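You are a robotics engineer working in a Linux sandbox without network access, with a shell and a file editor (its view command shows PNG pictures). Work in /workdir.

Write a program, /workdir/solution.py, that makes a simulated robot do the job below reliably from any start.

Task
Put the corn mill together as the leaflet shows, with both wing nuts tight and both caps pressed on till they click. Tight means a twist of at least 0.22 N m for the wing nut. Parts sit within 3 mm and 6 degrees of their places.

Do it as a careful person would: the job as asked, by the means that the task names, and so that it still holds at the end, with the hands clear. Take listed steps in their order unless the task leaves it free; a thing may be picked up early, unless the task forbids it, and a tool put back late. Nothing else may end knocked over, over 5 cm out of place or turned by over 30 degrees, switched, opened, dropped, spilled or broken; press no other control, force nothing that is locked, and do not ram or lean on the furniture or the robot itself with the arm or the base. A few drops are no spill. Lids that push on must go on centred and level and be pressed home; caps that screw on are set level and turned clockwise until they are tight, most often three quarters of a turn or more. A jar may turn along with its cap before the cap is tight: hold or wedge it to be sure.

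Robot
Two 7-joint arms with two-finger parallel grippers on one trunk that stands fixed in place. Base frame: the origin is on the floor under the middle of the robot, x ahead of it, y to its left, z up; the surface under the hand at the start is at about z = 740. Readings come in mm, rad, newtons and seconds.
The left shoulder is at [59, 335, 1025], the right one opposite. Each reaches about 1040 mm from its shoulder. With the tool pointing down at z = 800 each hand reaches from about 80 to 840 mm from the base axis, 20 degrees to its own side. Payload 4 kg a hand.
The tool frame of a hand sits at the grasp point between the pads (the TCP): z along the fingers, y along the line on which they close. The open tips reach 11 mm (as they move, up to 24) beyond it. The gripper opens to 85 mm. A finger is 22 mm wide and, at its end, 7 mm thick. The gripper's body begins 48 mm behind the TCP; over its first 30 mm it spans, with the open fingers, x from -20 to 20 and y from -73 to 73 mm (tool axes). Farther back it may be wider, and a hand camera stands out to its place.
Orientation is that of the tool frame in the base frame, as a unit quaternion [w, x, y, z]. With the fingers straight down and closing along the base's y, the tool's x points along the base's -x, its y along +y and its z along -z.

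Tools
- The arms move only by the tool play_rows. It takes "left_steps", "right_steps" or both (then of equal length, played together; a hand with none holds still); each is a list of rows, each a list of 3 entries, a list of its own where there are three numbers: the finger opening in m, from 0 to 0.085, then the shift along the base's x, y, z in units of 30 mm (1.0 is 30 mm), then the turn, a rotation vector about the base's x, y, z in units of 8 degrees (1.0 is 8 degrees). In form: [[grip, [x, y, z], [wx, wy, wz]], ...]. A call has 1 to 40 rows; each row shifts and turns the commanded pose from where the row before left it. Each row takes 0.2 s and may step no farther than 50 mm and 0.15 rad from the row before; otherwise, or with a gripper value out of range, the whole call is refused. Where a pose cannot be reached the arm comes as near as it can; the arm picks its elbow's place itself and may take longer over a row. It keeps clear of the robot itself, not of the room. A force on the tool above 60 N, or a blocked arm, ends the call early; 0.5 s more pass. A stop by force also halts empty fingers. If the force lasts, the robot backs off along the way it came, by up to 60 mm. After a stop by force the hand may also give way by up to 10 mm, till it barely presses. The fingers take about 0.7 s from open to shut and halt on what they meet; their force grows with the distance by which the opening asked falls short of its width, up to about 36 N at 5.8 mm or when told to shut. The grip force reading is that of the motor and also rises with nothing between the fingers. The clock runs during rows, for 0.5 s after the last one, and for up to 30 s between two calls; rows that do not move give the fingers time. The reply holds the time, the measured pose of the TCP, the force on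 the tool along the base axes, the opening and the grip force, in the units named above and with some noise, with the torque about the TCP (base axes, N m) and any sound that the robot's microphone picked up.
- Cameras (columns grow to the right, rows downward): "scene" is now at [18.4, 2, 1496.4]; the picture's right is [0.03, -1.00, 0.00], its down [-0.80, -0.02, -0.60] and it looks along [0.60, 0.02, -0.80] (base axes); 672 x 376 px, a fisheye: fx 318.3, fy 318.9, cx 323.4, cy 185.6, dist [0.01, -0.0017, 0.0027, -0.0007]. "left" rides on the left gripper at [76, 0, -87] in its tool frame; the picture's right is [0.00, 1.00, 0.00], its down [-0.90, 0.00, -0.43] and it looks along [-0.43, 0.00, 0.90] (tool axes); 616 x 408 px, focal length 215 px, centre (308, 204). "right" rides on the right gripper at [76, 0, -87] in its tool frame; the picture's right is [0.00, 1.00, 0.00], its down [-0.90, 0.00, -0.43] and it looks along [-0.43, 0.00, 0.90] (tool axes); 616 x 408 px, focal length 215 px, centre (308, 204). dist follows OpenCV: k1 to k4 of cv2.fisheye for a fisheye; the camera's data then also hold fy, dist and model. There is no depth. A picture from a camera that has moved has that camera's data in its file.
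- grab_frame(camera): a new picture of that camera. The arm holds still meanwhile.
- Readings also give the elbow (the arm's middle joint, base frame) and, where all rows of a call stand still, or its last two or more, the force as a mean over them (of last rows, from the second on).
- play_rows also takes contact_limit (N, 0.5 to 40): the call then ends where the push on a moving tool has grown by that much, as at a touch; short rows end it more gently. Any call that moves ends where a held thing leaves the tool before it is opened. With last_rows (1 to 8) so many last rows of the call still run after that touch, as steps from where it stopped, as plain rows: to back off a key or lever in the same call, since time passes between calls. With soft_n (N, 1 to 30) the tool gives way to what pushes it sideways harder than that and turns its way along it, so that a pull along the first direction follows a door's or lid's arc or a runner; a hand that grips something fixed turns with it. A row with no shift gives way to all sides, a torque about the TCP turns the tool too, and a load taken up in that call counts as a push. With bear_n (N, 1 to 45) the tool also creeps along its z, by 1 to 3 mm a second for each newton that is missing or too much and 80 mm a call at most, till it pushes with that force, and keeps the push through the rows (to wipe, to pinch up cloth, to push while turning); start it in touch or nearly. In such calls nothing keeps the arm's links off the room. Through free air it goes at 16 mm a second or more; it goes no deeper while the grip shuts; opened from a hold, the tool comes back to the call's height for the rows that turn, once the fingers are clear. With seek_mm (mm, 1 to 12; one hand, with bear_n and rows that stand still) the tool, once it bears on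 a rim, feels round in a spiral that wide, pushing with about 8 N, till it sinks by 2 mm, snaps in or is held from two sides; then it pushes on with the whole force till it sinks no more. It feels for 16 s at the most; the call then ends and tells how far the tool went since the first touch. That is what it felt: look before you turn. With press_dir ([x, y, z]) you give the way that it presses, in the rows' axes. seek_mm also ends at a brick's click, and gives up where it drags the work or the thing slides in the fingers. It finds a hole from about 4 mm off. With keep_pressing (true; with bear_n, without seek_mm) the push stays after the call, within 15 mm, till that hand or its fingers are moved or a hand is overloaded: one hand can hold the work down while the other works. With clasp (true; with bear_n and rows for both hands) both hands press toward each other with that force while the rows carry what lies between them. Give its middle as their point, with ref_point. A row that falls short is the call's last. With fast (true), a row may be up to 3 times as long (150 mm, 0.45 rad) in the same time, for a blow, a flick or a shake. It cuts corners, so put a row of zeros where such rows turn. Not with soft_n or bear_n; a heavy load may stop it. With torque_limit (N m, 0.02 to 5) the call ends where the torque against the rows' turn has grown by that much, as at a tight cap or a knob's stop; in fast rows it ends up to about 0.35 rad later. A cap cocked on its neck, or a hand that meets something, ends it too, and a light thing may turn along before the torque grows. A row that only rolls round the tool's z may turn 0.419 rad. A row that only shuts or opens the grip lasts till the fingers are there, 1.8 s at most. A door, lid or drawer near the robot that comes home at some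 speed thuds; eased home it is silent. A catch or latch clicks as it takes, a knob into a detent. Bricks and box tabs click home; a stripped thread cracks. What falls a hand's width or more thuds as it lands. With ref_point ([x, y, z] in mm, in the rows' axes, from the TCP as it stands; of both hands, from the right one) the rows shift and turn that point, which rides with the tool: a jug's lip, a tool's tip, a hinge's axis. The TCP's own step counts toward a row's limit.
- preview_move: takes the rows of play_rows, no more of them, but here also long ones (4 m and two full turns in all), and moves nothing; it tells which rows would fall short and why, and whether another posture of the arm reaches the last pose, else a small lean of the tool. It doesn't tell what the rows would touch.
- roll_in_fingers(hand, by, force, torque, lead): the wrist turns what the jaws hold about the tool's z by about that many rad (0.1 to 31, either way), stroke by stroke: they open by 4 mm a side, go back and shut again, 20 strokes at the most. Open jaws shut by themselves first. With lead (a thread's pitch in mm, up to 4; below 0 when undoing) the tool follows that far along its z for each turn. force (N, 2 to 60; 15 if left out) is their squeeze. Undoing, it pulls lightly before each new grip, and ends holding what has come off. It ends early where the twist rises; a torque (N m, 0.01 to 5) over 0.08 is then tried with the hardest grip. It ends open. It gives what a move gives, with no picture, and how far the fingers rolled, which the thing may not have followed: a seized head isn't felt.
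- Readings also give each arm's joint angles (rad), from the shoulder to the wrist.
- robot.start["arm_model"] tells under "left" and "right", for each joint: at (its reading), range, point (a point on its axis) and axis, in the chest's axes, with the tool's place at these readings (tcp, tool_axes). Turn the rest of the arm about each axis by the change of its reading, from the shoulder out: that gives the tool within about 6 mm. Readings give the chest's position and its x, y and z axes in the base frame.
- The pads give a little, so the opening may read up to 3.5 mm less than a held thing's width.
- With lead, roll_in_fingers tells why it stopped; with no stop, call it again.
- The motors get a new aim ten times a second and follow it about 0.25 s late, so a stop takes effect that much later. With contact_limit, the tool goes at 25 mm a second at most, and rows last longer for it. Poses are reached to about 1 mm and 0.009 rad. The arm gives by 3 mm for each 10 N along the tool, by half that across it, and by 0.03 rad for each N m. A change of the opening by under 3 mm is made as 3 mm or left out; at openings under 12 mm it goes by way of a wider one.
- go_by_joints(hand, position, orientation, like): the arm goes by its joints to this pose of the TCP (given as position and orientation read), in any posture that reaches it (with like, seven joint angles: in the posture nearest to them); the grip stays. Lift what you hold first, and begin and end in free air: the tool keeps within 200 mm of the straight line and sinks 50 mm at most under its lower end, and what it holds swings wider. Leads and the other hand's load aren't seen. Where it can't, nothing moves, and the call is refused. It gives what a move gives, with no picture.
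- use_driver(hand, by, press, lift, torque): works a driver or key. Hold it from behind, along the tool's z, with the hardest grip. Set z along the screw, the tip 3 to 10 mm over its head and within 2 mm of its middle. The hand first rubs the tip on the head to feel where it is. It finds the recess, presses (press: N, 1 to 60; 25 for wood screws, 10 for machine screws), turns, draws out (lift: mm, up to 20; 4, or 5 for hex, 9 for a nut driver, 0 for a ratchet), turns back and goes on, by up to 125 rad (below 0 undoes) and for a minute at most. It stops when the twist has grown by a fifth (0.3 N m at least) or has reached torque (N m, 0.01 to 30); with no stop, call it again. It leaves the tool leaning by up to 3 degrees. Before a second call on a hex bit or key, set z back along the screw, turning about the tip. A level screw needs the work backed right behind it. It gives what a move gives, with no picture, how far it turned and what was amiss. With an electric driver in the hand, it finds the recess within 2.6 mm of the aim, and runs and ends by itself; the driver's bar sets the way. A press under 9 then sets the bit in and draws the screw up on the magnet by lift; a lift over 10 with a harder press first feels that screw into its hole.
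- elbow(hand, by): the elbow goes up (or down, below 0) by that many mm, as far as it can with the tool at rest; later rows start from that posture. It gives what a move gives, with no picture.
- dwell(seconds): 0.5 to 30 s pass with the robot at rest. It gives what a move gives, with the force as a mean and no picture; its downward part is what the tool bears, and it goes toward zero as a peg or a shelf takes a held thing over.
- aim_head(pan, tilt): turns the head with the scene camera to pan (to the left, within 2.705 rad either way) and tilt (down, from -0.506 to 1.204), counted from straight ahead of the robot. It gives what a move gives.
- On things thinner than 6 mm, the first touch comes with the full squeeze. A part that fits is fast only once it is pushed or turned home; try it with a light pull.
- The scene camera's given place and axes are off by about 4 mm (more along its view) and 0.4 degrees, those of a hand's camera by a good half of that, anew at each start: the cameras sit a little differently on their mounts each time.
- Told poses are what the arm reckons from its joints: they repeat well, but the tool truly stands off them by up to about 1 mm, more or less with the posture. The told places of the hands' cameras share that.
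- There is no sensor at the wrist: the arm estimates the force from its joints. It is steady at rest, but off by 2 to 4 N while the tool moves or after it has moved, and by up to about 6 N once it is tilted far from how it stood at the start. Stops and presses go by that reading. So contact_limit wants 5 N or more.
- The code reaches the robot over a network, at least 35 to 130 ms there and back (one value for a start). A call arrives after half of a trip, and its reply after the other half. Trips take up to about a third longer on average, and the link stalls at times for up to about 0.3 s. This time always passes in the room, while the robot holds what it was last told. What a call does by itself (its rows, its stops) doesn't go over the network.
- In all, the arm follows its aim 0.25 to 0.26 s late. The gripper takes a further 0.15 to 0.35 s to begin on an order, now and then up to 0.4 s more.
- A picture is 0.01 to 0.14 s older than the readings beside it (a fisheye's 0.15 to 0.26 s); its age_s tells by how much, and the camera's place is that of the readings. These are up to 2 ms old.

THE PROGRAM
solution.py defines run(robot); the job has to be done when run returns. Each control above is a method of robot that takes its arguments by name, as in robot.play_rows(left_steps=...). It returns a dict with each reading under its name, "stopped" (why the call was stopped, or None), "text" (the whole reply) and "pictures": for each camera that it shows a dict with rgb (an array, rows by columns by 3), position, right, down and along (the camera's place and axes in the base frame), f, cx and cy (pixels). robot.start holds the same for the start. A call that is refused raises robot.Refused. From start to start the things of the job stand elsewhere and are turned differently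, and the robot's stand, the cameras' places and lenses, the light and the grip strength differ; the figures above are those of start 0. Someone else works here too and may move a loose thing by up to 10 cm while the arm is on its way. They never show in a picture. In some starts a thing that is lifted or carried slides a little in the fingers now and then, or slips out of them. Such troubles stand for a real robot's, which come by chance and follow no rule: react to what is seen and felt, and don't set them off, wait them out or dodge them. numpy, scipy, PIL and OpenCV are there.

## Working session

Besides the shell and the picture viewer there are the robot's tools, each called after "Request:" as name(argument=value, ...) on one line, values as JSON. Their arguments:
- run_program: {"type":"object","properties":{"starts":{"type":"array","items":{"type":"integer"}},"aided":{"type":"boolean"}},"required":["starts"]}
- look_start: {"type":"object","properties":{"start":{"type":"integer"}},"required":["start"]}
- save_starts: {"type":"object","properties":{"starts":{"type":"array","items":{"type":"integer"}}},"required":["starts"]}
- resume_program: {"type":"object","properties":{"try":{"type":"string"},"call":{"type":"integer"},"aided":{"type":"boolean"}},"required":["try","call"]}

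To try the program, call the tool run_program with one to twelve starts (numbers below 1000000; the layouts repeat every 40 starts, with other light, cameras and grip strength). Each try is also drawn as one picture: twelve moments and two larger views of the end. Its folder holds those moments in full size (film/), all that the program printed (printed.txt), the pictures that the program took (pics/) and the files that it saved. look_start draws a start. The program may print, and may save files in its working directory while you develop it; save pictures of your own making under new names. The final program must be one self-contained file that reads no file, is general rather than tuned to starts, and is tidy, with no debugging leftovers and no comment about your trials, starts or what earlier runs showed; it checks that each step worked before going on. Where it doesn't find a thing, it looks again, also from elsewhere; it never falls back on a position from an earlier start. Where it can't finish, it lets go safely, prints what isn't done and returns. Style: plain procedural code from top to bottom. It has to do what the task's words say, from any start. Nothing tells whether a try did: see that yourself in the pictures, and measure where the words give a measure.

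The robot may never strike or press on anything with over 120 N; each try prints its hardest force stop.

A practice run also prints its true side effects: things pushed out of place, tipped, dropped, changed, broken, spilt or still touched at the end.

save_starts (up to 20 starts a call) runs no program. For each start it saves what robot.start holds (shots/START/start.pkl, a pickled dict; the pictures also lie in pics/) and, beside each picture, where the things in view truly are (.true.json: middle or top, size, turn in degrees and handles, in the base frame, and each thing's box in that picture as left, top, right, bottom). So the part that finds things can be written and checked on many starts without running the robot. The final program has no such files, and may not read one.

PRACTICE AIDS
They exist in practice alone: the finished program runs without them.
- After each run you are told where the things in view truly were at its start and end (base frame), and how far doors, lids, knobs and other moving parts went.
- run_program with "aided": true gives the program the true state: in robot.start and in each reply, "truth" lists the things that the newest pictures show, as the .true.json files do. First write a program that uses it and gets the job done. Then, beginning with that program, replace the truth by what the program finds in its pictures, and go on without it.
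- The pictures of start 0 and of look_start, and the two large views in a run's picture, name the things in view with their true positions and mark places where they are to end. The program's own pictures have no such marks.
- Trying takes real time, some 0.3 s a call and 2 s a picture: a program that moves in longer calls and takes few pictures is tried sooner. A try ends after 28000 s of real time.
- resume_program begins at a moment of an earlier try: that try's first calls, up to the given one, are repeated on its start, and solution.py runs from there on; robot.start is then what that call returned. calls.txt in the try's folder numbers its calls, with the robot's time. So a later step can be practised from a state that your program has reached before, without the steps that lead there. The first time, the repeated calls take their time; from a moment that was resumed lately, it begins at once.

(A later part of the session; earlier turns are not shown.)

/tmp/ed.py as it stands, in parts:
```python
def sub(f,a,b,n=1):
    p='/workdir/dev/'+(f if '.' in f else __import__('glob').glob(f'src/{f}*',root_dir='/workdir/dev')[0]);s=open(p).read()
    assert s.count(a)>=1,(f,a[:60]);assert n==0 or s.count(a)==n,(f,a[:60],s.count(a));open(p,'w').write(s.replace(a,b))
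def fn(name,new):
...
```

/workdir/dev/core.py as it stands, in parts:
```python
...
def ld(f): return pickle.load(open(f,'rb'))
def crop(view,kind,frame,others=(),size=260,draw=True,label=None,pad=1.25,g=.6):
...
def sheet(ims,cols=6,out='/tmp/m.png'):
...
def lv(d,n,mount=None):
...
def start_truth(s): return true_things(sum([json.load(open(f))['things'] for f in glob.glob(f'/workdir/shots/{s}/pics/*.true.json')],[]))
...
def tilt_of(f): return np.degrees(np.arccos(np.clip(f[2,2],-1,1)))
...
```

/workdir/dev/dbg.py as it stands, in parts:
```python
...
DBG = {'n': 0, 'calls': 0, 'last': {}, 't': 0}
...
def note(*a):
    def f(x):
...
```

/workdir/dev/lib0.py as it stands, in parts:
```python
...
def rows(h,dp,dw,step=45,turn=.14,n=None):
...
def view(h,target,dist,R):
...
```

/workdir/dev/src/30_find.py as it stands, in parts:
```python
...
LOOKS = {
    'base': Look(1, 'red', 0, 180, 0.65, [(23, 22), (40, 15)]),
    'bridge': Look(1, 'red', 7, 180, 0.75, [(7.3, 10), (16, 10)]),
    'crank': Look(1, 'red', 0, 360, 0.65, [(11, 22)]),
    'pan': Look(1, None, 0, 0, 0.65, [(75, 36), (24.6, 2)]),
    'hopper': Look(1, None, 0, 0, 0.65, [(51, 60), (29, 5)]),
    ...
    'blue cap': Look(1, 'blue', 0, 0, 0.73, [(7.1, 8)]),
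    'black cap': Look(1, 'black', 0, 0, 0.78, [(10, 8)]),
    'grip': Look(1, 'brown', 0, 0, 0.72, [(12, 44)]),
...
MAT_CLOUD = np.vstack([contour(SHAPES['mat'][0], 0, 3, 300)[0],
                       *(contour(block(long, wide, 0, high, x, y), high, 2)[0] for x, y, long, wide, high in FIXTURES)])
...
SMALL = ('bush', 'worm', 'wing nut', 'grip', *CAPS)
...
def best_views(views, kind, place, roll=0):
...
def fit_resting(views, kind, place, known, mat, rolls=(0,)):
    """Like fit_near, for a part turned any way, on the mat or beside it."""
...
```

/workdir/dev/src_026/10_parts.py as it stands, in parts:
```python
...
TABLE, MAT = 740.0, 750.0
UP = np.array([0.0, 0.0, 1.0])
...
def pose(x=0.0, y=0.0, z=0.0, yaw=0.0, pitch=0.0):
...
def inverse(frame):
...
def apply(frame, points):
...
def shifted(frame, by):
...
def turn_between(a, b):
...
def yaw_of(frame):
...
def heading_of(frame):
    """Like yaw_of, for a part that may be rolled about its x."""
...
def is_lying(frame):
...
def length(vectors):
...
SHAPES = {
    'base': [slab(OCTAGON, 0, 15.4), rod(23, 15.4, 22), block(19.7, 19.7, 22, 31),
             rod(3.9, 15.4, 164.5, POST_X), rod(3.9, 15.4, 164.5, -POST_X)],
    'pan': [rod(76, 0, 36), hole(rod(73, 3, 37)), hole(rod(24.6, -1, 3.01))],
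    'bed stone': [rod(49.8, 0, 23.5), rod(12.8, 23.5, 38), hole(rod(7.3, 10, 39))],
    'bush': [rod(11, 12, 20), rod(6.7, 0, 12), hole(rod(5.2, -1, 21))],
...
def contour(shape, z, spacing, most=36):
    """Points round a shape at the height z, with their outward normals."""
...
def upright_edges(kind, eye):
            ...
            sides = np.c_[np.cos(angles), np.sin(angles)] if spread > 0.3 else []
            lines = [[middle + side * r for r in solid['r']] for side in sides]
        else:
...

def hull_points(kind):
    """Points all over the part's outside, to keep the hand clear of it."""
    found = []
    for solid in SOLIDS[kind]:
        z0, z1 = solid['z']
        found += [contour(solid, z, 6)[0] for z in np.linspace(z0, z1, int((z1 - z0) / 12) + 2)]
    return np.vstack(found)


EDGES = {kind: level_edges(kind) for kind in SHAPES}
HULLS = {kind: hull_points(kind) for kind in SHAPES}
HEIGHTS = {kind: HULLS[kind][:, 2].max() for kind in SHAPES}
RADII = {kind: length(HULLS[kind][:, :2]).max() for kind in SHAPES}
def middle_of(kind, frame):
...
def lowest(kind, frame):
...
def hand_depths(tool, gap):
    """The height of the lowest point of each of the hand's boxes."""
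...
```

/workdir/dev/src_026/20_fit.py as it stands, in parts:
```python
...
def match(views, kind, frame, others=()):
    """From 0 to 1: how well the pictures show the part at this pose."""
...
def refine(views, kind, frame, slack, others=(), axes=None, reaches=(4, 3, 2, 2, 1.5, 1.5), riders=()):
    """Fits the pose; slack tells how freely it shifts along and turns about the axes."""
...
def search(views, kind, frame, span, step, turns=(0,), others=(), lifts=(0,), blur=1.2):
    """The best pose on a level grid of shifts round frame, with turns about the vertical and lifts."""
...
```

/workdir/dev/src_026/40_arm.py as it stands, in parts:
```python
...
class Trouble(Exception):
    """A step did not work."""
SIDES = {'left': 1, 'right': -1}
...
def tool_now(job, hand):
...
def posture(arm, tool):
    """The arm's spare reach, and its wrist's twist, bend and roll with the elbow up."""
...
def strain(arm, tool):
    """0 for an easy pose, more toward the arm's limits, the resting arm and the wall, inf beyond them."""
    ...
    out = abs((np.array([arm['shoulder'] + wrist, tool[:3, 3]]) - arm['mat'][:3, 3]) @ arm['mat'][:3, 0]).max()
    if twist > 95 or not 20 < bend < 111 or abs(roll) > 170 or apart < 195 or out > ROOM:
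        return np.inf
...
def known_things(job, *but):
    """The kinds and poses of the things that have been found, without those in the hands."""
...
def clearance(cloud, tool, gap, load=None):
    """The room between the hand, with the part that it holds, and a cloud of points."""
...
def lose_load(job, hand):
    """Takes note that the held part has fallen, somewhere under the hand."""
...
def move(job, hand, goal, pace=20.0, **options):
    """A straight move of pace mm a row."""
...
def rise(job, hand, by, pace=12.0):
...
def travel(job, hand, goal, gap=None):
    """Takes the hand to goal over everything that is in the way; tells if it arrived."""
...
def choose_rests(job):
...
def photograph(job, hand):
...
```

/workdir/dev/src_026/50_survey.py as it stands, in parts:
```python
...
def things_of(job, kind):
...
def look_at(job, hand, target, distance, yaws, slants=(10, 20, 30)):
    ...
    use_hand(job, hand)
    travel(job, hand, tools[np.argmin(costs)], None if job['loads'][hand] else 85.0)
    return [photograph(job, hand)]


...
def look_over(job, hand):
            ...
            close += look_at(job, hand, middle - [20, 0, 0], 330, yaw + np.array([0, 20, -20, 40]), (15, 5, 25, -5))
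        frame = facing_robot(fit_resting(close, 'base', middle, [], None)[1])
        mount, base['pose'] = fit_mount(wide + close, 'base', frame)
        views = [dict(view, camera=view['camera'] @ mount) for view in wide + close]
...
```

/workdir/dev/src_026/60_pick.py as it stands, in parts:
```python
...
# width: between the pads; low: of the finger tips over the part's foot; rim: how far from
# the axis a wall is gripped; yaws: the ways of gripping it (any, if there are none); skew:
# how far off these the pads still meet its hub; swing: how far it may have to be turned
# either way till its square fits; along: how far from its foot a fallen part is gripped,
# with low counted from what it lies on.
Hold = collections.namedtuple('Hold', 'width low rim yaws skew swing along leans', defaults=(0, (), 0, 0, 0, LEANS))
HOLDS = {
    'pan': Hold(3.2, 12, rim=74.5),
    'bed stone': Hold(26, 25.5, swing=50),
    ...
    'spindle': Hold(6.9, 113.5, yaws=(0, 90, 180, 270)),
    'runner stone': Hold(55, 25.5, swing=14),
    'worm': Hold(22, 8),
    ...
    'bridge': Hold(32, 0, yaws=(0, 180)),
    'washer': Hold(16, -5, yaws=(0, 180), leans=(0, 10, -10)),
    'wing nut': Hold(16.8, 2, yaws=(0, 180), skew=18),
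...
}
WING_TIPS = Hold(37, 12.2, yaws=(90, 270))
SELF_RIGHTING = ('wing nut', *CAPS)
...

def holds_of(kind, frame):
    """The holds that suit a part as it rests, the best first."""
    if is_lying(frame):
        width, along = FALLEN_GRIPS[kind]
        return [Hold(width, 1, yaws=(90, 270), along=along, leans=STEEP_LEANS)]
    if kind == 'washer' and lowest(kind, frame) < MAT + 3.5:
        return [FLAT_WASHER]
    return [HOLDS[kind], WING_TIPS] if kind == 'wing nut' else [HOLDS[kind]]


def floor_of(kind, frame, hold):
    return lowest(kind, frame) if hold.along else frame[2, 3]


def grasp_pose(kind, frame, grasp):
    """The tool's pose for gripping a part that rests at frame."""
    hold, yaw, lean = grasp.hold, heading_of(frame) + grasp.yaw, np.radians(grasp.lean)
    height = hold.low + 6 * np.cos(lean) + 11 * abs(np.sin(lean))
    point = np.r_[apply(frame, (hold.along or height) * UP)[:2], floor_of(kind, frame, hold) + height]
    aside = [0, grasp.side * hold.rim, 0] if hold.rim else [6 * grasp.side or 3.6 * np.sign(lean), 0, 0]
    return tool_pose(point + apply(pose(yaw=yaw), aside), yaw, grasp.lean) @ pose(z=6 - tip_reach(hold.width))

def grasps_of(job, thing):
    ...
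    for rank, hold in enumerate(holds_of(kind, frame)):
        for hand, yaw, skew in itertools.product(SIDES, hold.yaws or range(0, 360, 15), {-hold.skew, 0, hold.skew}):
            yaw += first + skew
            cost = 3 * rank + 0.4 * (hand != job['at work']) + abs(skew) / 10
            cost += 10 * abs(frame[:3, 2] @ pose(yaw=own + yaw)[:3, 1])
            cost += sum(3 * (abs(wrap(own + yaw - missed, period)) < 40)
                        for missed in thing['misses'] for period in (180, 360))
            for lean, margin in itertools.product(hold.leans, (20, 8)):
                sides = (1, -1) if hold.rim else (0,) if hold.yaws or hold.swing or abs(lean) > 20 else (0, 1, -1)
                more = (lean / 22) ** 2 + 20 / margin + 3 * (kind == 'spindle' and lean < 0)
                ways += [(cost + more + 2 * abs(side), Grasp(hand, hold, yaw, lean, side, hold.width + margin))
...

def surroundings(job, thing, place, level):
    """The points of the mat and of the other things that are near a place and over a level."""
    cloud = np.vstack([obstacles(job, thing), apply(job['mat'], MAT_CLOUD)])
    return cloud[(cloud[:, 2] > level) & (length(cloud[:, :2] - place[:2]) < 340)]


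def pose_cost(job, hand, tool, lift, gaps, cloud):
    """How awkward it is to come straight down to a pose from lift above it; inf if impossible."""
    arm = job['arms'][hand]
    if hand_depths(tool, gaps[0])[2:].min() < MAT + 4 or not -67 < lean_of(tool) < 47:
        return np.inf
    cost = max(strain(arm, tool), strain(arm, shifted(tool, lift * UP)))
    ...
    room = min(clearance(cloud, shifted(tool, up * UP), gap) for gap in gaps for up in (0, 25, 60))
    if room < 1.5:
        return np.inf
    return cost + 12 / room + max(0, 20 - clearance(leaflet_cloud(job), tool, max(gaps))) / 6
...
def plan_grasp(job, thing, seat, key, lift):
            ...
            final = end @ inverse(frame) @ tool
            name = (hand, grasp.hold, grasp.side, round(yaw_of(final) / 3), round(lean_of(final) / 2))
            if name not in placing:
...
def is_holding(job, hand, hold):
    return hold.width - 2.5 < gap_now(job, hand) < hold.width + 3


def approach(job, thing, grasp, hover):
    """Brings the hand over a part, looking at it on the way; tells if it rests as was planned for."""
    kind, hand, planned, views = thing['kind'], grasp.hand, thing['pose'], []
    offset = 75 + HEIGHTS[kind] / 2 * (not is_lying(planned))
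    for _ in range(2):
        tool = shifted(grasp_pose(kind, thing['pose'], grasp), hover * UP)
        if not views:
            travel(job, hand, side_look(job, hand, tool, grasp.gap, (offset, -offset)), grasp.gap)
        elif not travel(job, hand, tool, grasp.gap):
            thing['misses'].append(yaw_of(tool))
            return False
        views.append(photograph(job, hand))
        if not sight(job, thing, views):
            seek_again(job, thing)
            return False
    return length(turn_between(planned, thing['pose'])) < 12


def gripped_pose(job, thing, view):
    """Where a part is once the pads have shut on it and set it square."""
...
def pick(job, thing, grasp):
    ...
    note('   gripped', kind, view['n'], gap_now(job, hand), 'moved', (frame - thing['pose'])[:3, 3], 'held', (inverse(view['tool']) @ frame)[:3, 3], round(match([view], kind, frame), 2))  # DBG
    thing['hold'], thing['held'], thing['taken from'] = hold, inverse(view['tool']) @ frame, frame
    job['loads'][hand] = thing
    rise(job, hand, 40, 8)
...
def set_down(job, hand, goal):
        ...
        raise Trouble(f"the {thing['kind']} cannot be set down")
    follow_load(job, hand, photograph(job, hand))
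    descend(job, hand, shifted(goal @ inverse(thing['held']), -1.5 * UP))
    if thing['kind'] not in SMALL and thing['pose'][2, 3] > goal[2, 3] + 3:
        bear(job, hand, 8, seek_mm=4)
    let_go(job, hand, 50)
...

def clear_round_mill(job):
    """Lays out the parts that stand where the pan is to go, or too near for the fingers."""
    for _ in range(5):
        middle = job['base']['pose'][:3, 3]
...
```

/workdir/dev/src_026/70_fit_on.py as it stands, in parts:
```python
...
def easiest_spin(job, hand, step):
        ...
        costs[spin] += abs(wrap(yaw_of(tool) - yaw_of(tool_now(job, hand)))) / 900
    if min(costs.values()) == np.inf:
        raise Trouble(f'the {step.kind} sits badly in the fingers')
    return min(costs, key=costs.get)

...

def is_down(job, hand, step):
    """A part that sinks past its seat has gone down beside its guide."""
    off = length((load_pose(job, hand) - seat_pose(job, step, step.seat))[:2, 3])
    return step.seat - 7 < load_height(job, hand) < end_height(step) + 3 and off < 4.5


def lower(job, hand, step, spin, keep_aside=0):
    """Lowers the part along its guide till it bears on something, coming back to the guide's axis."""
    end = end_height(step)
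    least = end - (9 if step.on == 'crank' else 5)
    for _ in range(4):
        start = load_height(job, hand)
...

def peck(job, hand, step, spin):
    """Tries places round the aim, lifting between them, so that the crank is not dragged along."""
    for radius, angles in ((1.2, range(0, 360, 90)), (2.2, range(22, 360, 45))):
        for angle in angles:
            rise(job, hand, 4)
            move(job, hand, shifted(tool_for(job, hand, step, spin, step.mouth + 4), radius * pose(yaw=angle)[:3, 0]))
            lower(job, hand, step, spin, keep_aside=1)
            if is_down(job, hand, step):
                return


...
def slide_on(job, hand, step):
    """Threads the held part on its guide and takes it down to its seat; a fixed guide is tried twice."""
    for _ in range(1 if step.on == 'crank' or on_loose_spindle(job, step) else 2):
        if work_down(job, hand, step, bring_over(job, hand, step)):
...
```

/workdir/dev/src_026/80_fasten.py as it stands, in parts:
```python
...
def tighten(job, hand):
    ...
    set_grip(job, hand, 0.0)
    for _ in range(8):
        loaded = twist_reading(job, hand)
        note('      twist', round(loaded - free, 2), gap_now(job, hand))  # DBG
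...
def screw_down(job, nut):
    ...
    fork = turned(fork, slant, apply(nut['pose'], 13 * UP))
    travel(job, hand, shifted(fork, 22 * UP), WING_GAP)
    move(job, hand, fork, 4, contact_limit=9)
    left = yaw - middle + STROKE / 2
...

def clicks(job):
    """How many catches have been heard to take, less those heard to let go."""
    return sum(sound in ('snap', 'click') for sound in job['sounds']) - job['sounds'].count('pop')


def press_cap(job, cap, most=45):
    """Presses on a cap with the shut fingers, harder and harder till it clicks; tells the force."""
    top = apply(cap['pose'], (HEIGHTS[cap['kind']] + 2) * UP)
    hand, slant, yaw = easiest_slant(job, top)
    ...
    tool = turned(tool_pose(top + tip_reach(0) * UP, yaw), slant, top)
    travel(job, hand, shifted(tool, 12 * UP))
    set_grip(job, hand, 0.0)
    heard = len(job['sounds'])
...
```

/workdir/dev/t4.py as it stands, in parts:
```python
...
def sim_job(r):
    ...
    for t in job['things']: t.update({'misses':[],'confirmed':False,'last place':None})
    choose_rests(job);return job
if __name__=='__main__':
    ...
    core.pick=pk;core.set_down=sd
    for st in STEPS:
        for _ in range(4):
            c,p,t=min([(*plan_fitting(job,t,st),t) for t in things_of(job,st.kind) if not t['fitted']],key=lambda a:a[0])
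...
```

```bash
cd /workdir/dev; export OMP_NUM_THREADS=1; cat > /tmp/e2.py <<'EOF'
import sys; sys.path.insert(0,'/workdir/dev')
from ed import *
# --- approach
fn('approach','''
def approach(job, thing, grasp, hover):
    """Brings the hand over a part, looking at it on the way; tells if it rests as was planned for."""
    kind, hand, planned, views = thing['kind'], grasp.hand, thing['pose'], []
    offset = 75 + HEIGHTS[kind] / 2 * (not is_lying(planned))
    for _ in range(2):
        tool = shifted(grasp_pose(kind, thing['pose'], grasp), hover * UP)
        goal = tool if views else side_look(job, hand, tool, grasp.gap, (offset, -offset))
        if not travel(job, hand, goal, grasp.gap) and (views or not travel(job, hand, tool, grasp.gap)):
            thing['misses'].append(yaw_of(tool))
            return False
        views.append(photograph(job, hand))
        if not sight(job, thing, views):
            seek_again(job, thing)
            return False
        if length(turn_between(planned, thing['pose'])) > 12:
            return False
    return length(middle_of(kind, thing['pose']) - middle_of(kind, planned)) < 6
''')
sub('60',"    if room < 1.5:\n","    if room < 0.5:\n")
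sub('60',"WING_TIPS = Hold(37, 12.2,","WING_TIPS = Hold(37, 6,")
fn('surroundings','''
def surroundings(job, thing, place, level):
    """The points of the mat and of the other things that are near a place and over a level.

    A leaning spindle counts as upright, since a part that is threaded on it draws it so.
    """
    things = [(kind, pose(*frame[:3, 3], yaw_of(frame)) if kind == 'spindle' and not is_lying(frame) else frame)
              for kind, frame in known_things(job, thing)]
    cloud = np.vstack([apply(job['mat'], MAT_CLOUD), *(apply(frame, HULLS[kind]) for kind, frame in things)])
    return cloud[(cloud[:, 2] > level) & (length(cloud[:, :2] - place[:2]) < 340)]
''')
sub('60',"""    thing['hold'], thing['held'], thing['taken from'] = hold, inverse(view['tool']) @ frame, frame
""","""    thing.update({'hold': hold, 'held': inverse(view['tool']) @ frame, 'taken from': frame, 'slid': 0.0})
""")
sub('60',"shifted(goal @ inverse(thing['held']), -1.5 * UP))","shifted(goal @ inverse(thing['held']), -(1.5 + thing['slid']) * UP))")
fn('follow_load','''
def follow_load(job, hand, view, floor=TABLE):
    """Checks that the part is still in the fingers, and if it has slid (down to floor at most) or tipped."""
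    thing, tool = job['loads'][hand], view['tool']
    if not is_holding(job, hand, thing['hold']):
        lose_load(job, hand)
    kind, frame, views, others = thing['kind'], tool @ thing['held'], [dict(view, load=[])], known_things(job)
    most = np.clip(lowest(kind, frame) - floor + 1.5, 1, 16)
    stayed, slid = (search(views, kind, frame, 0, 1, others=others, lifts=lifts, blur=0.5)
                    for lifts in (np.arange(-1, 1.1, 0.5), np.arange(6, -most, -0.5)))
    note('   load', view['n'], 'slide', (slid - frame)[2, 3], 'gain', round(match(views, kind, slid, others) - match(views, kind, stayed, others), 2), 'SLID' * int(match(views, kind, slid, others) > match(views, kind, stayed, others) + 0.17))  # DBG
    if match(views, kind, slid, others) > match(views, kind, stayed, others) + 0.17:
        thing['slid'] = max(thing['slid'] + frame[2, 3] - slid[2, 3], 0.0)
        frame = slid
    if RADII[kind] > 45:
        slack, pads = [2, 0.2, 1, 3, 3, 2 * bool(LOOKS[kind].period)], pose(*apply(tool, [0, 0, 18]), yaw_of(tool))
        tipped = refine(views, kind, frame, slack, others, pads, (8, 7, 6, 5, 4, 3, 3, 2, 2))
        if match(views, kind, tipped, others) > match(views, kind, frame, others) + 0.1:
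            note('   TIPPED', turn_between(frame, tipped), (tipped - frame)[:3, 3], match(views, kind, tipped, others), match(views, kind, frame, others))  # DBG
            frame = tipped
    thing['pose'], thing['held'] = frame, inverse(tool) @ frame
''')
sub('70',"""    if min(costs.values()) == np.inf:
""","""    if min(costs.values()) == np.inf:
        thing['misses'].append(yaw_of(thing['taken from'] @ inverse(thing['held'])))
""")
fn('is_down','''
def is_down(job, hand, step):
    """A part that sinks past its seat has gone down beside its guide."""
    off = length((load_pose(job, hand) - seat_pose(job, step, step.seat))[:2, 3])
    least = step.seat - job['loads'][hand]['slid'] - (3.5 if step.kind == 'blue cap' else 7)
    return least < load_height(job, hand) < end_height(step) + 3 and off < 4.5
''')
sub('70',"    least = end - (9 if step.on == 'crank' else 5)\n","    least = end - (9 if step.on == 'crank' else 5) - job['loads'][hand]['slid']\n")
fn('peck','''
def peck(job, hand, step, spin):
    """Tries places round the aim, lifting between them, so that the crank is not dragged along."""
    for angle in range(0, 360, 90):
        if not is_down(job, hand, step):
            rise(job, hand, step.mouth + 4 - load_height(job, hand))
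            move(job, hand, shifted(tool_for(job, hand, step, spin, step.mouth + 4), 1.3 * pose(yaw=angle)[:3, 0]))
            lower(job, hand, step, spin, keep_aside=1)
    return is_down(job, hand, step)
''')
sub('70',"""        follow_load(job, hand, photograph(job, hand))
        if not is_down(job, hand, step) and step.kind == 'blue cap':
            peck(job, hand, step, spin)
""","""        follow_load(job, hand, photograph(job, hand), job['base']['pose'][2, 3] + step.seat)
        if step.kind == 'blue cap':
            return peck(job, hand, step, spin)
""")
sub('70',"range(1 if step.on == 'crank' or on_loose_spindle(job, step) else 2)","range(1 if on_loose_spindle(job, step) else 2)")
sub('70',"a fixed guide is tried twice","a firm guide is tried twice")
sub('50',"""    travel(job, hand, tools[np.argmin(costs)], None if job['loads'][hand] else 85.0)
    return [photograph(job, hand)]
""","""    goal = tools[np.argmin(costs)]
    travel(job, hand, goal, None if job['loads'][hand] else 85.0)
    return [photograph(job, hand)] if length((tool_now(job, hand) - goal)[:3, 3]) < 60 else []
""")
sub('50',"""        frame = facing_robot(fit_resting(close, 'base', middle, [], None)[1])
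""","""        if not close:
            break
        frame = facing_robot(fit_resting(close, 'base', middle, [], None)[1])
""")
sub('80',"""    travel(job, hand, shifted(fork, 22 * UP), WING_GAP)
""","""    if not travel(job, hand, shifted(fork, 22 * UP), WING_GAP):
        raise Trouble('the hand did not get over the wing nut')
""")
sub('80',"""    travel(job, hand, shifted(tool, 12 * UP))
    set_grip""","""    if not travel(job, hand, shifted(tool, 12 * UP)):
        raise Trouble(f"the hand did not get over the {cap['kind']}")
    set_grip""")
fn('clicks','''
def clicks(job):
    """How many catches have been heard to take and not to let go again."""
    count = 0
    for sound in job['sounds']:
        count = max(count + (sound in ('snap', 'click')) - (sound == 'pop'), 0)
    return count
''')
sub('90',"    for _ in range(8):\n        if all(","    for _ in range(14):\n        if all(")
EOF
python3 /tmp/e2.py; R=$(cd ../runs; ls -d 024* 023_start19 023_start5 021_start13); (python3 t4.py $(echo $R | cut -d' ' -f1-8) > /tmp/o1 2>&1 &  python3 t4.py $(echo $R | cut -d' ' -f9-) > /tmp/o2 2>&1; wait); cat /tmp/o1 /tmp/o2 | cut -c1-330
```

```text
021_start13 [606.  47.] runne:l38/7 worm:l-30/7 hoppe:l-30/8 0 0 0 0 17 s
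023_start19 [740.  79.] runne:l-30/7 worm:l-30/7 hoppe:l-38/8 tube:l-30/6 tube:r-20/6 bridg:r38/7 washe:l-10/6 washe:r-10/7 wing :r-38/9 7 wing :r-20/8 9 crank:l-20/19 black:l38/8 9 15 15 s
023_start5 [583.  99.] [runne l lean 10 -> 10 roll 0] [runne l lean 10 -> 10 roll 0] [runne l lean 10 -> 10 roll 0] [runne l lean 10 -> 10 roll 0] runne:NONE worm:r30/7 hoppe:r30/8 0 wing :r-10/6 0 black:l10/17 0 0 24 s
024_start0 [671.  62.] runne:l38/7 worm:l-30/6 hoppe:l-30/8 tube:r-30/7 bush:l10/6 washe:r10/10 wing :r-30/7 0 wing :r-10/6 1 crank:r30/8 1 7 18 s
024_start1 [504.   5.] runne:l30/8 worm:l-30/7 hoppe:l30/8 0 0 0 blue :r10/12 0 19 s
024_start10 [572.  56.] runne:r-38/6 worm:r-30/7 hoppe:r-30/8 wing :r20/7 0 wing :NONE 0 0 0 17 s
024_start11 [555. 190.] [runne l lean 10 -> 10 roll 0] runne:r38/8 worm:r30/7 hoppe:r-30/8 0 0 0 0 20 s
024_start16 [580.  98.] runne:l30/8 worm:l30/7 hoppe:l-30/8 0 0 [black l lean 30 -> -60 roll 90] [black l lean 25 -> -65 roll 0] 0 0 19 s
024_start2 [519. 126.] runne:l30/8 worm:l-30/7 hoppe:l30/8 0 0 0 0 19 s
024_start3 [642.  62.] runne:r-38/7 worm:r-30/7 hoppe:r30/8 tube:r-30/6 wing :r-20/6 0 [blue  l lean -45 -> 45 roll 90] wing :NONE 0 0 [blue  l lean 25 -> -65 roll 0] 1 19 s
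024_start4 [463. 148.] runne:l30/7 worm:l30/7 hoppe:l30/8 0 0 0 0 20 s
024_start6 [495.  91.] runne:l30/8 worm:l30/7 hoppe:l30/8 wing :l20/7 0 [wing  r lean 10 -> -25 roll 90] [wing  l lean 25 -> -65 roll 0] 0 0 0 19 s
024_start7 [525.  87.] runne:r-38/7 worm:r30/7 hoppe:r-30/8 bush:r-20/6 0 wing :l10/6 0 0 0 21 s
024_start8 [604. 162.] runne:r-38/7 worm:r-30/7 hoppe:r30/8 washe:l-10/7 wing :l-20/7 0 wing :r-10/6 0 crank:l-20/6 0 0 16 s
024_start9 [484.  95.] runne:r-38/7 worm:r30/7 hoppe:r-30/8 0 wing :r-10/6 0 0 0 19 s
```

```bash
cd /workdir/dev; export OMP_NUM_THREADS=1; grep -h "^found wing\|^found runner" ../runs/024_start10/log.txt ../runs/024_start3/log.txt ../runs/023_start5/log.txt | cut -c1-120; cat > /tmp/a.py <<'EOF'
import sys; sys.path.insert(0,'/workdir/dev')
from core import *
ims=[]
for r in ('024_start3','024_start10'):
    d='/workdir/runs/'+r;job=ld(d+'/ck0.pkl')[0];V=[lv(d,n) for n in range(1,16)]
    for t in things_of(job,'wing nut'):
        for v in best_views(V,'wing nut',t['pose'][:3,3],1):
            v=lv(d,v['n'],job['mounts'][v['hand']])
            ims.append(crop(v,'wing nut',t['pose'],size=190,draw=False,pad=5,label='%s %d t%d'%(r[-2:],v['n'],tilt_of(t['pose']))))
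sheet(ims)
EOF
python3 /tmp/a.py
```

```text
found runner stone 1.084 <502.1 423.3 750.0 yaw 0.6 tilt 0.0> [-356.75 -112.17 19. ]
found wing nut 0.944 <528.1 -309.8 750.0 yaw 13.0 tilt 0.0> [368.45 -1.6 9.9 ]
found wing nut 0.621 <648.0 -310.7 748.2 yaw -97.6 tilt 90.1> [355.24 107.77 -1.77]
found runner stone 0.9991 <458.8 429.4 750.0 yaw 85.6 tilt 0.0> [-369.64 -178.34 19. ]
found wing nut 1.055 <760.7 -303.8 740.0 yaw 125.1 tilt 0.0> [368.12 112.3 -0.1 ]
found wing nut 0.9967 <467.1 -318.4 750.0 yaw 55.9 tilt 0.0> [ 378.18 -181.52 9.9 ]
found runner stone 1.092 <409.6 454.5 750.0 yaw 126.5 tilt 0.0> [-354.97 -174.62 19. ]
found wing nut 1.034 <510.5 -181.7 750.0 yaw 9.5 tilt 0.0> [281.05 -72.49 9.9 ]
found wing nut 0.9198 <656.1 -306.8 750.0 yaw 108.8 tilt 0.0> [405.92 73.33 9.9 ]
```

View /tmp/m.png

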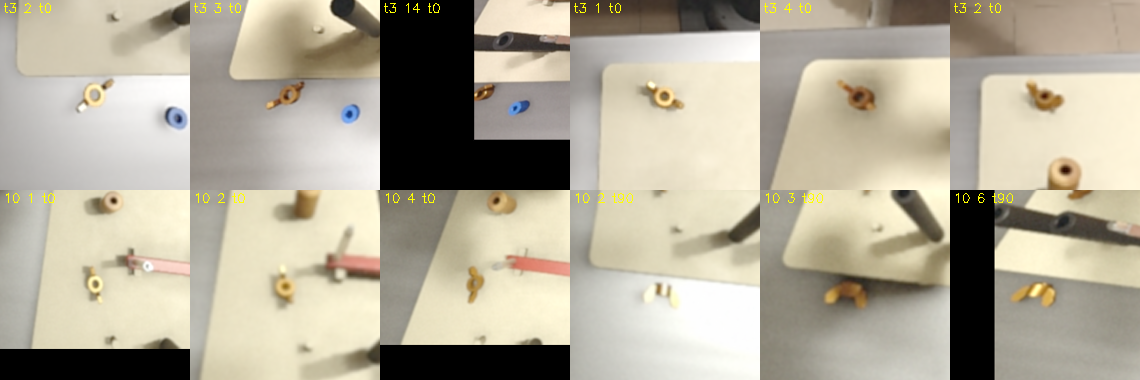

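```bash
cd /workdir/dev; export OMP_NUM_THREADS=1; cat > /tmp/a.py <<'EOF'
import sys; sys.path.insert(0,'/workdir/dev')
from t4 import *
for r in ('023_start5','024_start11','024_start3'):
    job=sim_job(r)
    for st in STEPS[:4]:
        t=things_of(job,st.kind)[0];t['pose']=seat_pose(job,st,st.seat);t['fitted']=True
    st=STEPS[4];t=things_of(job,st.kind)[0];seat=seat_pose(job,st,st.seat);hold=HOLDS[st.kind];lift=hover_height(job,st)-st.seat
    cloud=surroundings(job,t,seat[:3,3],seat[2,3]+24);print(r,lift,yaw_of(job['mat']),job['mat'][:2,3],seat[:2,3])
    for hand in SIDES:
      for lean in (30,38,-30,-38):
        o=[]
        for yaw in range(0,360,15):
            g=Grasp(hand,hold,yaw-heading_of(seat),lean,0,0);tool=grasp_pose(st.kind,seat,g);a=job['arms'][hand]
            c=seat_cost(job,hand,hold,tool,seat,lift,cloud)
            o.append('%3.0f'%c if c<np.inf else ' lo' if strain(a,tool)==np.inf else ' hi' if strain(a,shifted(tool,lift*UP))==np.inf else ' sw')
        print(hand[0],'%3d'%lean,'room %.1f'%clearance(cloud,tool,55),''.join(o))
EOF
python3 /tmp/a.py
```

```text
023_start5 163.5 -90.10697311232997 [583.53  99.25] [583.33  99.35]
l  30 room 4.2  lo sw sw sw sw sw sw hi hi lo lo lo lo hi hi sw sw sw sw sw sw lo lo lo
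l  38 room 11.6  lo sw sw sw sw sw hi hi lo lo lo lo lo lo hi hi sw sw sw sw sw lo lo lo
l -30 room 4.2  lo hi hi sw sw sw sw sw sw lo lo lo lo sw sw sw sw sw sw hi hi lo lo lo
l -38 room 8.0  lo lo hi hi sw sw sw sw sw lo lo lo lo sw sw sw sw sw hi hi lo lo lo lo
r  30 room 4.2   3 sw lo lo sw sw sw sw sw hi lo lo lo lo lo lo lo lo lo lo lo hi sw  3
r  38 room 11.6   2 sw lo lo lo sw sw sw sw lo lo lo lo lo lo lo lo lo lo lo lo hi sw  1
r -30 room 4.2  lo lo lo lo lo lo lo lo lo hi sw  3  3 sw lo lo sw sw sw sw sw hi lo lo
r -38 room 8.0  lo lo lo lo lo lo lo lo lo hi sw  2  3 sw lo lo lo sw sw sw sw lo lo lo
024_start11 163.5 -83.94443259696904 [555.39 189.37] [555.44 189.83]
l  30 room 4.1  lo sw sw sw sw sw sw sw hi hi hi hi hi hi sw sw sw sw sw sw sw sw lo lo
l  38 room 11.5  lo lo sw sw sw sw sw sw hi hi lo lo lo hi hi sw sw sw sw sw sw lo lo lo
l -30 room 4.1  hi hi sw sw sw sw sw sw sw sw lo lo lo sw sw sw sw sw sw sw hi hi lo lo
l -38 room 7.9  lo hi hi sw sw sw sw sw sw lo lo lo lo lo sw sw sw sw sw sw hi hi lo lo
r  30 room 4.1   3  4 sw lo sw sw sw sw hi lo lo lo lo lo lo lo lo lo lo lo lo lo hi sw
r  38 room 11.5   1 sw lo lo lo sw sw sw sw lo lo lo lo lo lo lo lo lo lo lo lo lo hi sw
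r -30 room 4.1  lo lo lo lo lo lo lo lo lo lo hi sw  3  4 sw sw sw sw sw sw hi lo lo lo
r -38 room 7.9  lo lo lo lo lo lo lo lo lo lo hi sw  2 sw lo lo lo sw sw sw sw lo lo lo
024_start3 163.5 -89.12022308768101 [642.8   62.51] [642.41  62.34]
l  30 room 4.2  sw  4 sw sw sw hi lo lo lo lo lo lo lo lo lo hi sw sw sw sw sw sw lo lo
l  38 room 11.6  sw  3 sw sw sw hi lo lo lo lo lo lo lo lo lo lo hi sw sw sw sw lo lo lo
l -30 room 4.2  lo lo lo hi sw sw sw sw sw sw lo lo sw  4 sw sw sw hi lo lo lo lo lo lo
l -38 room 8.0  lo lo lo lo hi sw sw sw sw lo lo lo sw  3 sw sw sw hi lo lo lo lo lo lo
r  30 room 4.2   4 sw hi sw sw sw sw sw hi lo lo lo lo lo lo lo lo lo lo lo lo hi sw  3
r  38 room 11.6  sw lo lo lo sw sw sw sw hi lo lo lo lo lo lo lo lo lo lo lo lo hi sw  1
r -30 room 4.2  lo lo lo lo lo lo lo lo lo hi sw  3  4  5 sw sw sw sw sw sw hi lo lo lo
r -38 room 8.0  lo lo lo lo lo lo lo lo lo hi sw  2 sw lo lo lo sw sw sw sw hi lo lo lo
```

```bash
cd /workdir/dev; export OMP_NUM_THREADS=1; cat > /tmp/a.py <<'EOF'
import sys; sys.path.insert(0,'/workdir/dev')
from t4 import *
print(np.degrees(ld('/workdir/shots/0/start.pkl')['arm_model']['left']['range']).T)
for r in ('023_start5','024_start11'):
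    job=sim_job(r)
    for st in STEPS[:4]:
        t=things_of(job,st.kind)[0];t['pose']=seat_pose(job,st,st.seat);t['fitted']=True
    st=STEPS[4];t=things_of(job,st.kind)[0];seat=seat_pose(job,st,st.seat);hold=HOLDS[st.kind];lift=hover_height(job,st)-st.seat
    cloud=surroundings(job,t,seat[:3,3],seat[2,3]+24);a=job['arms']['left']
    for lean,yaws in ((-30,(150,165,180,195,210,240,270)),):
        for yaw in yaws:
            g=Grasp('left',hold,yaw-heading_of(seat),lean,0,0);tool=grasp_pose(st.kind,seat,g)
            print(lean,yaw,np.round(posture(a,tool)),np.round(posture(a,shifted(tool,lift*UP))),[round(min(clearance(cloud,shifted(tool,u*UP),g) for u in (0,25,60)),1) for g in (55,67)])
    print([apply(inverse(job['mat']),s).round() for s in free_spots(job,'runner stone')])
EOF
python3 /tmp/a.py | sed 's/np.float64//g'
```

```text
[[-175. -126. -175.    2. -175. -117. -175.]
 [ 175.  126.  175.  145.  175.  117.  175.]]
-30 150 [306.  37.   7. -44.] [245.   8.  33. -13.] [(4.0), (4.0)]
-30 165 [305.  47.   9.  57.] [244.  11.  34.  20.] [(4.2), (4.2)]
-30 180 [289.  55.  19.  83.] [230.  24.  41.  48.] [(4.0), (4.0)]
-30 195 [262.  51.  30.  94.] [206.  31.  50.  68.] [(4.2), (4.2)]
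-30 210 [227.  44.  42. 102.] [175.  32.  61.  83.] [(4.0), (4.0)]
-30 240 [147.  33.  65. 117.] [101.  30.  84. 104.] [(-4.8), (-4.8)]
-30 270 [ 72.  24.  87. 132.] [ 31.  25. 109. 122.] [(0.1), (0.1)]
[array([-320.,   -0.,    0.])]
-30 150 [ 361.   87.   10. -104.] [293.  18.  33. -32.] [(2.3), (2.3)]
-30 165 [367. 148.   2. 150.] [298.   2.  30.   4.] [(4.1), (4.1)]
-30 180 [359.  83.  12. 104.] [290.  21.  34.  38.] [(4.1), (4.1)]
-30 195 [336.  67.  22. 105.] [272.  31.  43.  63.] [(4.1), (4.1)]
-30 210 [304.  55.  33. 109.] [244.  34.  53.  80.] [(4.1), (4.1)]
-30 240 [226.  38.  54. 120.] [173.  31.  74. 104.] [(-9.8), (-9.8)]
-30 270 [149.  26.  73. 133.] [103.  25.  94. 123.] [(-0.1), (-0.1)]
[array([-260.,  -60.,    0.]), array([-340.,   20.,    0.])]
```

```bash
cd /workdir/dev; export OMP_NUM_THREADS=1; cat > /tmp/e3.py <<'EOF'
import sys; sys.path.insert(0,'/workdir/dev')
from ed import *
sub('40',"not 20 < bend < 111","not 12 < bend < 111")
sub('60',"""# either way till its square fits; along: how far from its foot a fallen part is gripped,
# with low counted from what it lies on.
Hold = collections.namedtuple('Hold', 'width low rim yaws skew swing along leans', defaults=(0, (), 0, 0, 0, LEANS))
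""","""# either way till its square fits; along: how far from its foot a fallen part is gripped,
# with low counted from what it lies on; give: how much closer the pads may come.
Hold = collections.namedtuple('Hold', 'width low rim yaws skew swing along leans give',
                              defaults=(0, tuple(range(0, 360, 15)), 0, 0, 0, LEANS, 2.5))
""")
sub('60',"Hold(55, 25.5, swing=14)","Hold(55, 25.5, yaws=tuple(range(0, 360, 6)), swing=12)")
sub('60',"yaws: the ways of gripping it (any, if there are none); skew:","yaws: the ways of gripping it, against its own yaw; skew:")
fn('holds_of','''
def holds_of(kind, frame):
    """The holds that suit a part as it rests, the best first."""
    if is_lying(frame):
        width, along = FALLEN_GRIPS[kind]
        across = Hold(width, 1, yaws=(90, 270), along=along, leans=STEEP_LEANS)
        by_ends = Hold(HEIGHTS[kind], 1, yaws=(0, 180), along=HEIGHTS[kind] / 2, give=9 if kind == 'wing nut' else 2.5)
        return [across, by_ends] if kind in SMALL and abs(frame[2, 2]) < 0.5 else [across]
    if kind == 'washer' and lowest(kind, frame) < MAT + 3.5:
        return [FLAT_WASHER]
    return [HOLDS[kind], WING_TIPS] if kind == 'wing nut' else [HOLDS[kind]]


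def sides_of(kind, hold, lean):
    """A bowl is gripped by either wall, a small part also near an edge of the pads."""
    if hold.rim:
        return 1, -1
    if kind not in (*SMALL, 'tube') or abs(lean) > 20:
        return 0,
    return (0, 1, -1, 1.6, -1.6) if hold.along else (0, 1, -1)
''')
sub('60',"hold.yaws or range(0, 360, 15), {","hold.yaws, {")
sub('60',"""            cost += 10 * abs(frame[:3, 2] @ pose(yaw=own + yaw)[:3, 1])
""","""            cost += 0 if hold.along else 10 * abs(frame[:3, 2] @ pose(yaw=own + yaw)[:3, 1])
""")
sub('60',"""                sides = (1, -1) if hold.rim else (0,) if hold.yaws or hold.swing or abs(lean) > 20 else (0, 1, -1)
""","")
sub('60',"                         for side in sides]","                         for side in sides_of(kind, hold, lean)]")
sub('60',"""            name = (hand, grasp.hold,""","""            if grasp.hold.along and grasp.side and hand_depths(final, grasp.hold.width)[0] < lowest(kind, end):
                continue
            name = (hand, grasp.hold,""")
sub('60',"hold.width - 2.5 < gap_now","hold.width - hold.give < gap_now")
fn('hull_points','''
def hull_points(kind):
    """Points all over the part's outside and inside its wide hollows, to keep the hand clear of it."""
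    found = []
    for shape in SHAPES[kind]:
        z0, z1 = shape['z']
        if 'hole' not in shape:
            found += [contour(shape, z, 6)[0] for z in np.linspace(z0, z1, int((z1 - z0) / 12) + 2)]
        elif min(shape.get('r', [0])) > 25:
            found += [contour(shape, z, 6)[0] for z in (z0 + 1, z1 - 1)]
    return np.vstack(found)
''')
sub('t4.py',"    choose_rests(job);return job","""    if os.environ.get('SEED'):
        rng=np.random.default_rng(int(os.environ['SEED'])*100+int(r.split('start')[1]));b=job['base']['pose']
        M=pose(rng.uniform(455,745),rng.uniform(-10,200),MAT,rng.uniform(-97,-83))@inverse(b);job['mat']=M@job['mat']
        for t in job['things']: t['pose']=M@t['pose']
    choose_rests(job);return job""")
EOF
python3 /tmp/e3.py; python3 - <<'EOF'
import sys; sys.path.insert(0,'/workdir/dev')
from core import *
print([(s,*np.round(f[:2,3]).astype(int).tolist(),round(yaw_of(f))) for s in range(20) if os.path.exists(f'/workdir/shots/{s}') for k,f in start_truth(s) if k=='base'])
EOF
R="023_start5 024_start3 024_start11 024_start10"; python3 t4.py $R | cut -c1-300 &
R=$(cd ../runs; ls -d 024* 023_start19 023_start5 021_start13); SEED=1 python3 t4.py $R 2>&1 | sed -E 's/ [a-z ]{4,5}:[lr]-?[0-9]+\/[0-9] / /g; s/ [a-z ]{4,5}:[lr]-?[0-9]+\/[0-9] / /g' > /tmp/o1; wait; cut -c1-250 /tmp/o1
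```

```text
[(0, 671, 63, -86), (1, 504, 4, -96), (2, 519, 127, -85), (3, 642, 62, -89), (4, 463, 149, -87), (5, 584, 99, -90), (6, 496, 91, -88), (7, 526, 87, -94), (8, 604, 162, 102), (9, 483, 94, -89), (10, 572, 56, -97), (11, 556, 190, -84), (12, 499, -9, -92), (13, 606, 47, 93), (14, 667, 54, -96), (15, 518, 102, -85), (16, 580, 97, -88), (17, 509, 40, -95), (18, 579, 61, -87), (19, 740, 79, 78)]
023_start5 [583.  99.] runne:l30/8 worm:l30/7 hoppe:l30/8 0 wing :r-10/6 0 black:l10/17 0 0 23 s
024_start3 [642.  62.] runne:l38/7 worm:l-30/7 hoppe:l-30/8 tube:l-30/6 wing :r-20/6 0 [blue  l lean -45 -> 45 roll 90] wing :NONE 0 0 [blue  l lean 25 -> -65 roll 0] 1 24 s
024_start11 [555. 190.] runne:l30/8 worm:l-30/7 hoppe:l-30/8 0 0 0 0 22 s
024_start10 [572.  56.] runne:r-38/6 worm:r-30/7 hoppe:r-30/8 wing :r20/7 0 [wing  r lean 0 -> 0 roll 90] [wing  l lean 25 -> -65 roll 0] 0 0 0 22 s
021_start13 [475.  22.] washe:l10/6 0 0 0 0 21 s
023_start19 [732. 144.] tube:l-30/6 [blue  r lean 0 -> 0 roll 0] washe:NONE wing :r-38/10 0 11 5 15 17 s
023_start5 [640. 198.] 0 0 crank:l-30/17 black:NONE 0 0 24 s
024_start0 [697. 115.] tube:l-30/6 0 5 1 9 20 s
024_start1 [729.  65.] hoppe:l-30/8 [black l lean 10 -> 10 roll 0] [grip r lean -10 -> -10 roll 0] washe:NONE 1 11 crank:r-30/20 9 blue :r-20/14 15 19 s
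024_start10 [725.  98.] hoppe:l-30/8 bush:l20/6 washe:NONE wing :r-38/13 0 [wing  r lean -20 -> -19 roll 90] [wing  l lean 25 -> -65 roll 0] 13 crank:r-30/21 7 15 18 s
024_start11 [500.  26.] 0 0 0 0 24 s
024_start16 [505. 174.] wing :r-20/6 0 0 [black l lean 30 -> -60 roll 90] [black l lean 30 -> -60 roll 0] 0 0 31 s
024_start2 [501. 113.] 0 0 0 0 23 s
024_start3 [546.  37.] 0 wing :r-20/23 0 0 [blue  l lean 38 -> -52 roll 90] [blue  l lean 25 -> -65 roll 0] 0 28 s
024_start4 [698. 135.] tube:l-30/6 0 3 0 7 17 s
024_start6 [740.  -2.] tube:r-30/8 wing :r-30/8 7 [wing  r lean -20 -> -55 roll 90] [wing  l lean 25 -> -65 roll 0] 5 13 11 18 s
024_start7 [643.  90.] tube:l-30/6 0 0 0 3 24 s
024_start8 [703. 123.] washe:l-10/8 0 5 crank:r-30/10 3 9 19 s
024_start9 [613. 167.] wing :l-20/6 0 0 0 0 21 s
```

```bash
cd /workdir/dev; export OMP_NUM_THREADS=1; python3 - <<'EOF'
import sys; sys.path.insert(0,'/workdir/dev')
from ed import *
sub('60',"yaws=(0, 180), leans=(0, 10, -10))","yaws=(0, 180), leans=LEANS[:5])")
from t4 import *
def why(r,kind,i):
    job=sim_job(r);t=things_of(job,kind)[i];f=t['pose'];print(r,kind,f[:3,3].round(),apply(inverse(job['mat']),f[:3,3]).round(1),round(heading_of(f)),round(tilt_of(f)))
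    job['things']=[t,job['base']];cloud=surroundings(job,t,f[:3,3],lowest(kind,f)+1);rows=[]
    for c,g in grasps_of(job,t):
        tool=grasp_pose(kind,f,g);a=job['arms'][g.hand];s=max(strain(a,tool),strain(a,shifted(tool,60*UP)))
        room=min(clearance(cloud,tool,x) for x in (g.gap,g.hold.width))
        if s<np.inf: rows.append((round(room,1),round(s,1),g.hand[0],g.hold.width,round(g.yaw),g.lean,g.side,g.gap))
    for x in sorted(rows)[::-1][:4]: print('  ',*x)
why('024_start3','wing nut',0)
os.environ['SEED']='1';why('023_start5','black cap',0)
EOF
```

```text
024_start3 wing nut [ 761. -304.  740.] [368.1 112.3 -10. ] 125 0
   -0.2 0.0 r 37 270 20 -1 57
   -0.2 0.0 r 37 270 20 -1 45
   -0.2 0.0 r 37 90 -20 1 57
   -0.2 0.0 r 37 90 -20 1 45
023_start5 black cap [726. 188. 750.] [ 1.2 86.4  0. ] -6 0
   20.1 0.4 l 20.8 180 0 -1 40.8
   20.1 0.4 l 20.8 180 0 -1 28.8
   18.9 0.0 l 20.8 180 -10 -1 40.8
   18.9 0.0 l 20.8 180 -10 -1 28.8
```

```bash
cd /workdir/dev; export OMP_NUM_THREADS=1; python3 - <<'EOF'
import sys; sys.path.insert(0,'/workdir/dev')
from ed import *
sub('60',"WING_TIPS = Hold(37, 6, yaws=(90, 270))","WING_TIPS = [Hold(37, 6, yaws=(90, 270)), Hold(37, 11.2, yaws=(90, 270), leans=LEANS[:3])]")
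sub('60',"[HOLDS[kind], WING_TIPS]","[HOLDS[kind], *WING_TIPS]")
sub('t4.py',"    for st in STEPS:\n        for _ in range(4)","    clear_round_mill(job)\n    for st in STEPS:\n        for _ in range(4)")
EOF
R=$(cd ../runs; ls -d 024* 023_start19 023_start5 021_start13); f(){ SEED=$1 python3 t4.py $2 2>&1 | sed -E 's/ [a-z ]{3,5}:[lr]-?[0-9]+\/[0-9] / /g; s/ [a-z ]{3,5}:[lr]-?[0-9]+\/[0-9] / /g; s/ [a-z ]{3,5}:[lr]-?[0-9]+\/[0-9] / /g; s/ lean//g; s/ roll / r/g' ; }; (f "" 024_start3; f 2 "$R") > /tmp/o1 & (f 1 "023_start19 024_start1 024_start10"; f 3 "$R") > /tmp/o2; wait; cat /tmp/o1 /tmp/o2 | cut -c1-200
```

```text
024_start3 [642.  62.] 0 wing :r10/16 0 0 [blue  l -45 -> 45 r90] [blue  l 25 -> -65 r0] 1 24 s
021_start13 [644. 138.] 0 0 0 1 23 s
023_start19 [655.  52.] 0 0 0 3 20 s
023_start5 [718.  38.] [black l -30 -> -29 r0] 1 7 crank:r20/20 9 13 18 s
024_start0 [643. 129.] [bush l -10 -> -10 r0] 0 0 0 0 20 s
024_start1 [742. 103.] bush:l-20/6 3 13 crank:r-30/22 9 blue :r-30/14 17 16 s
024_start10 [664. 134.] 0 [wing  r -20 -> -19 r90] [wing  l 25 -> -65 r0] 0 0 3 20 s
024_start11 [585.  69.] 0 0 0 0 22 s
024_start16 [722. 143.] 0 7 [black l 38 -> -52 r90] [black l 25 -> -65 r0] 5 11 17 s
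024_start2 [555.  83.] 0 0 0 0 20 s
024_start3 [681.  62.] 0 wing :r10/16 1 3 [blue  r -45 -> 45 r90] [blue  l 25 -> -65 r0] 7 22 s
024_start4 [611. 161.] 0 0 0 0 21 s
024_start6 [705.  72.] 0 [wing  r -30 -> -65 r90] [wing  l 25 -> -65 r0] 9 crank:l-20/10 3 13 16 s
024_start7 [535.  94.] [bush l 0 -> 0 r0] 0 0 0 0 24 s
024_start8 [732. 133.] 3 9 crank:l-20/18 7 13 18 s
024_start9 [538. 113.] 0 0 0 0 21 s
023_start19 [732. 144.] wing :r-38/10 0 11 5 15 17 s
024_start1 [729.  65.] wing :r-30/7 1 11 crank:r-30/20 9 blue :r-20/14 15 21 s
024_start10 [725.  98.] bush:l20/6 wing :r-38/13 0 [wing  r -20 -> -19 r90] [wing  l 25 -> -65 r0] 13 crank:r-30/21 7 15 18 s
021_start13 [638.  87.] 0 0 0 3 20 s
023_start19 [516. 171.] 0 0 0 0 23 s
023_start5 [662. 135.] [black l -10 -> -10 r0] 0 0 crank:r30/17 0 3 20 s
024_start0 [649. 108.] [bush l -10 -> -10 r0] 0 0 0 3 21 s
024_start1 [571.  32.] 0 0 0 blue :r-10/12 0 22 s
024_start10 [605. 191.] 0 [wing  r -20 -> -19 r90] [wing  l 25 -> -65 r0] 0 0 0 21 s
024_start11 [499. 108.] 0 0 0 0 24 s
024_start16 [744.   1.] bush:l-20/6 7 9 crank:r-30/20 [black r 30 -> -60 r90] [black l 25 -> -65 r0] 15 15 18 s
024_start2 [675. 138.] 0 3 0 7 17 s
024_start3 [517.  78.] 0 wing :r10/16 0 0 [blue  l 38 -> -52 r90] [blue  l 25 -> -65 r0] 0 29 s
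024_start4 [618. 179.] 0 0 0 0 20 s
024_start6 [472.  53.] 0 [wing  r -10 -> 25 r90] [wing  l 25 -> -65 r0] 0 0 0 24 s
024_start7 [639. 131.] [bush l 0 -> 0 r0] 0 0 0 1 20 s
024_start8 [654. 105.] 0 1 0 5 21 s
024_start9 [523.   3.] 0 0 0 0 22 s
```

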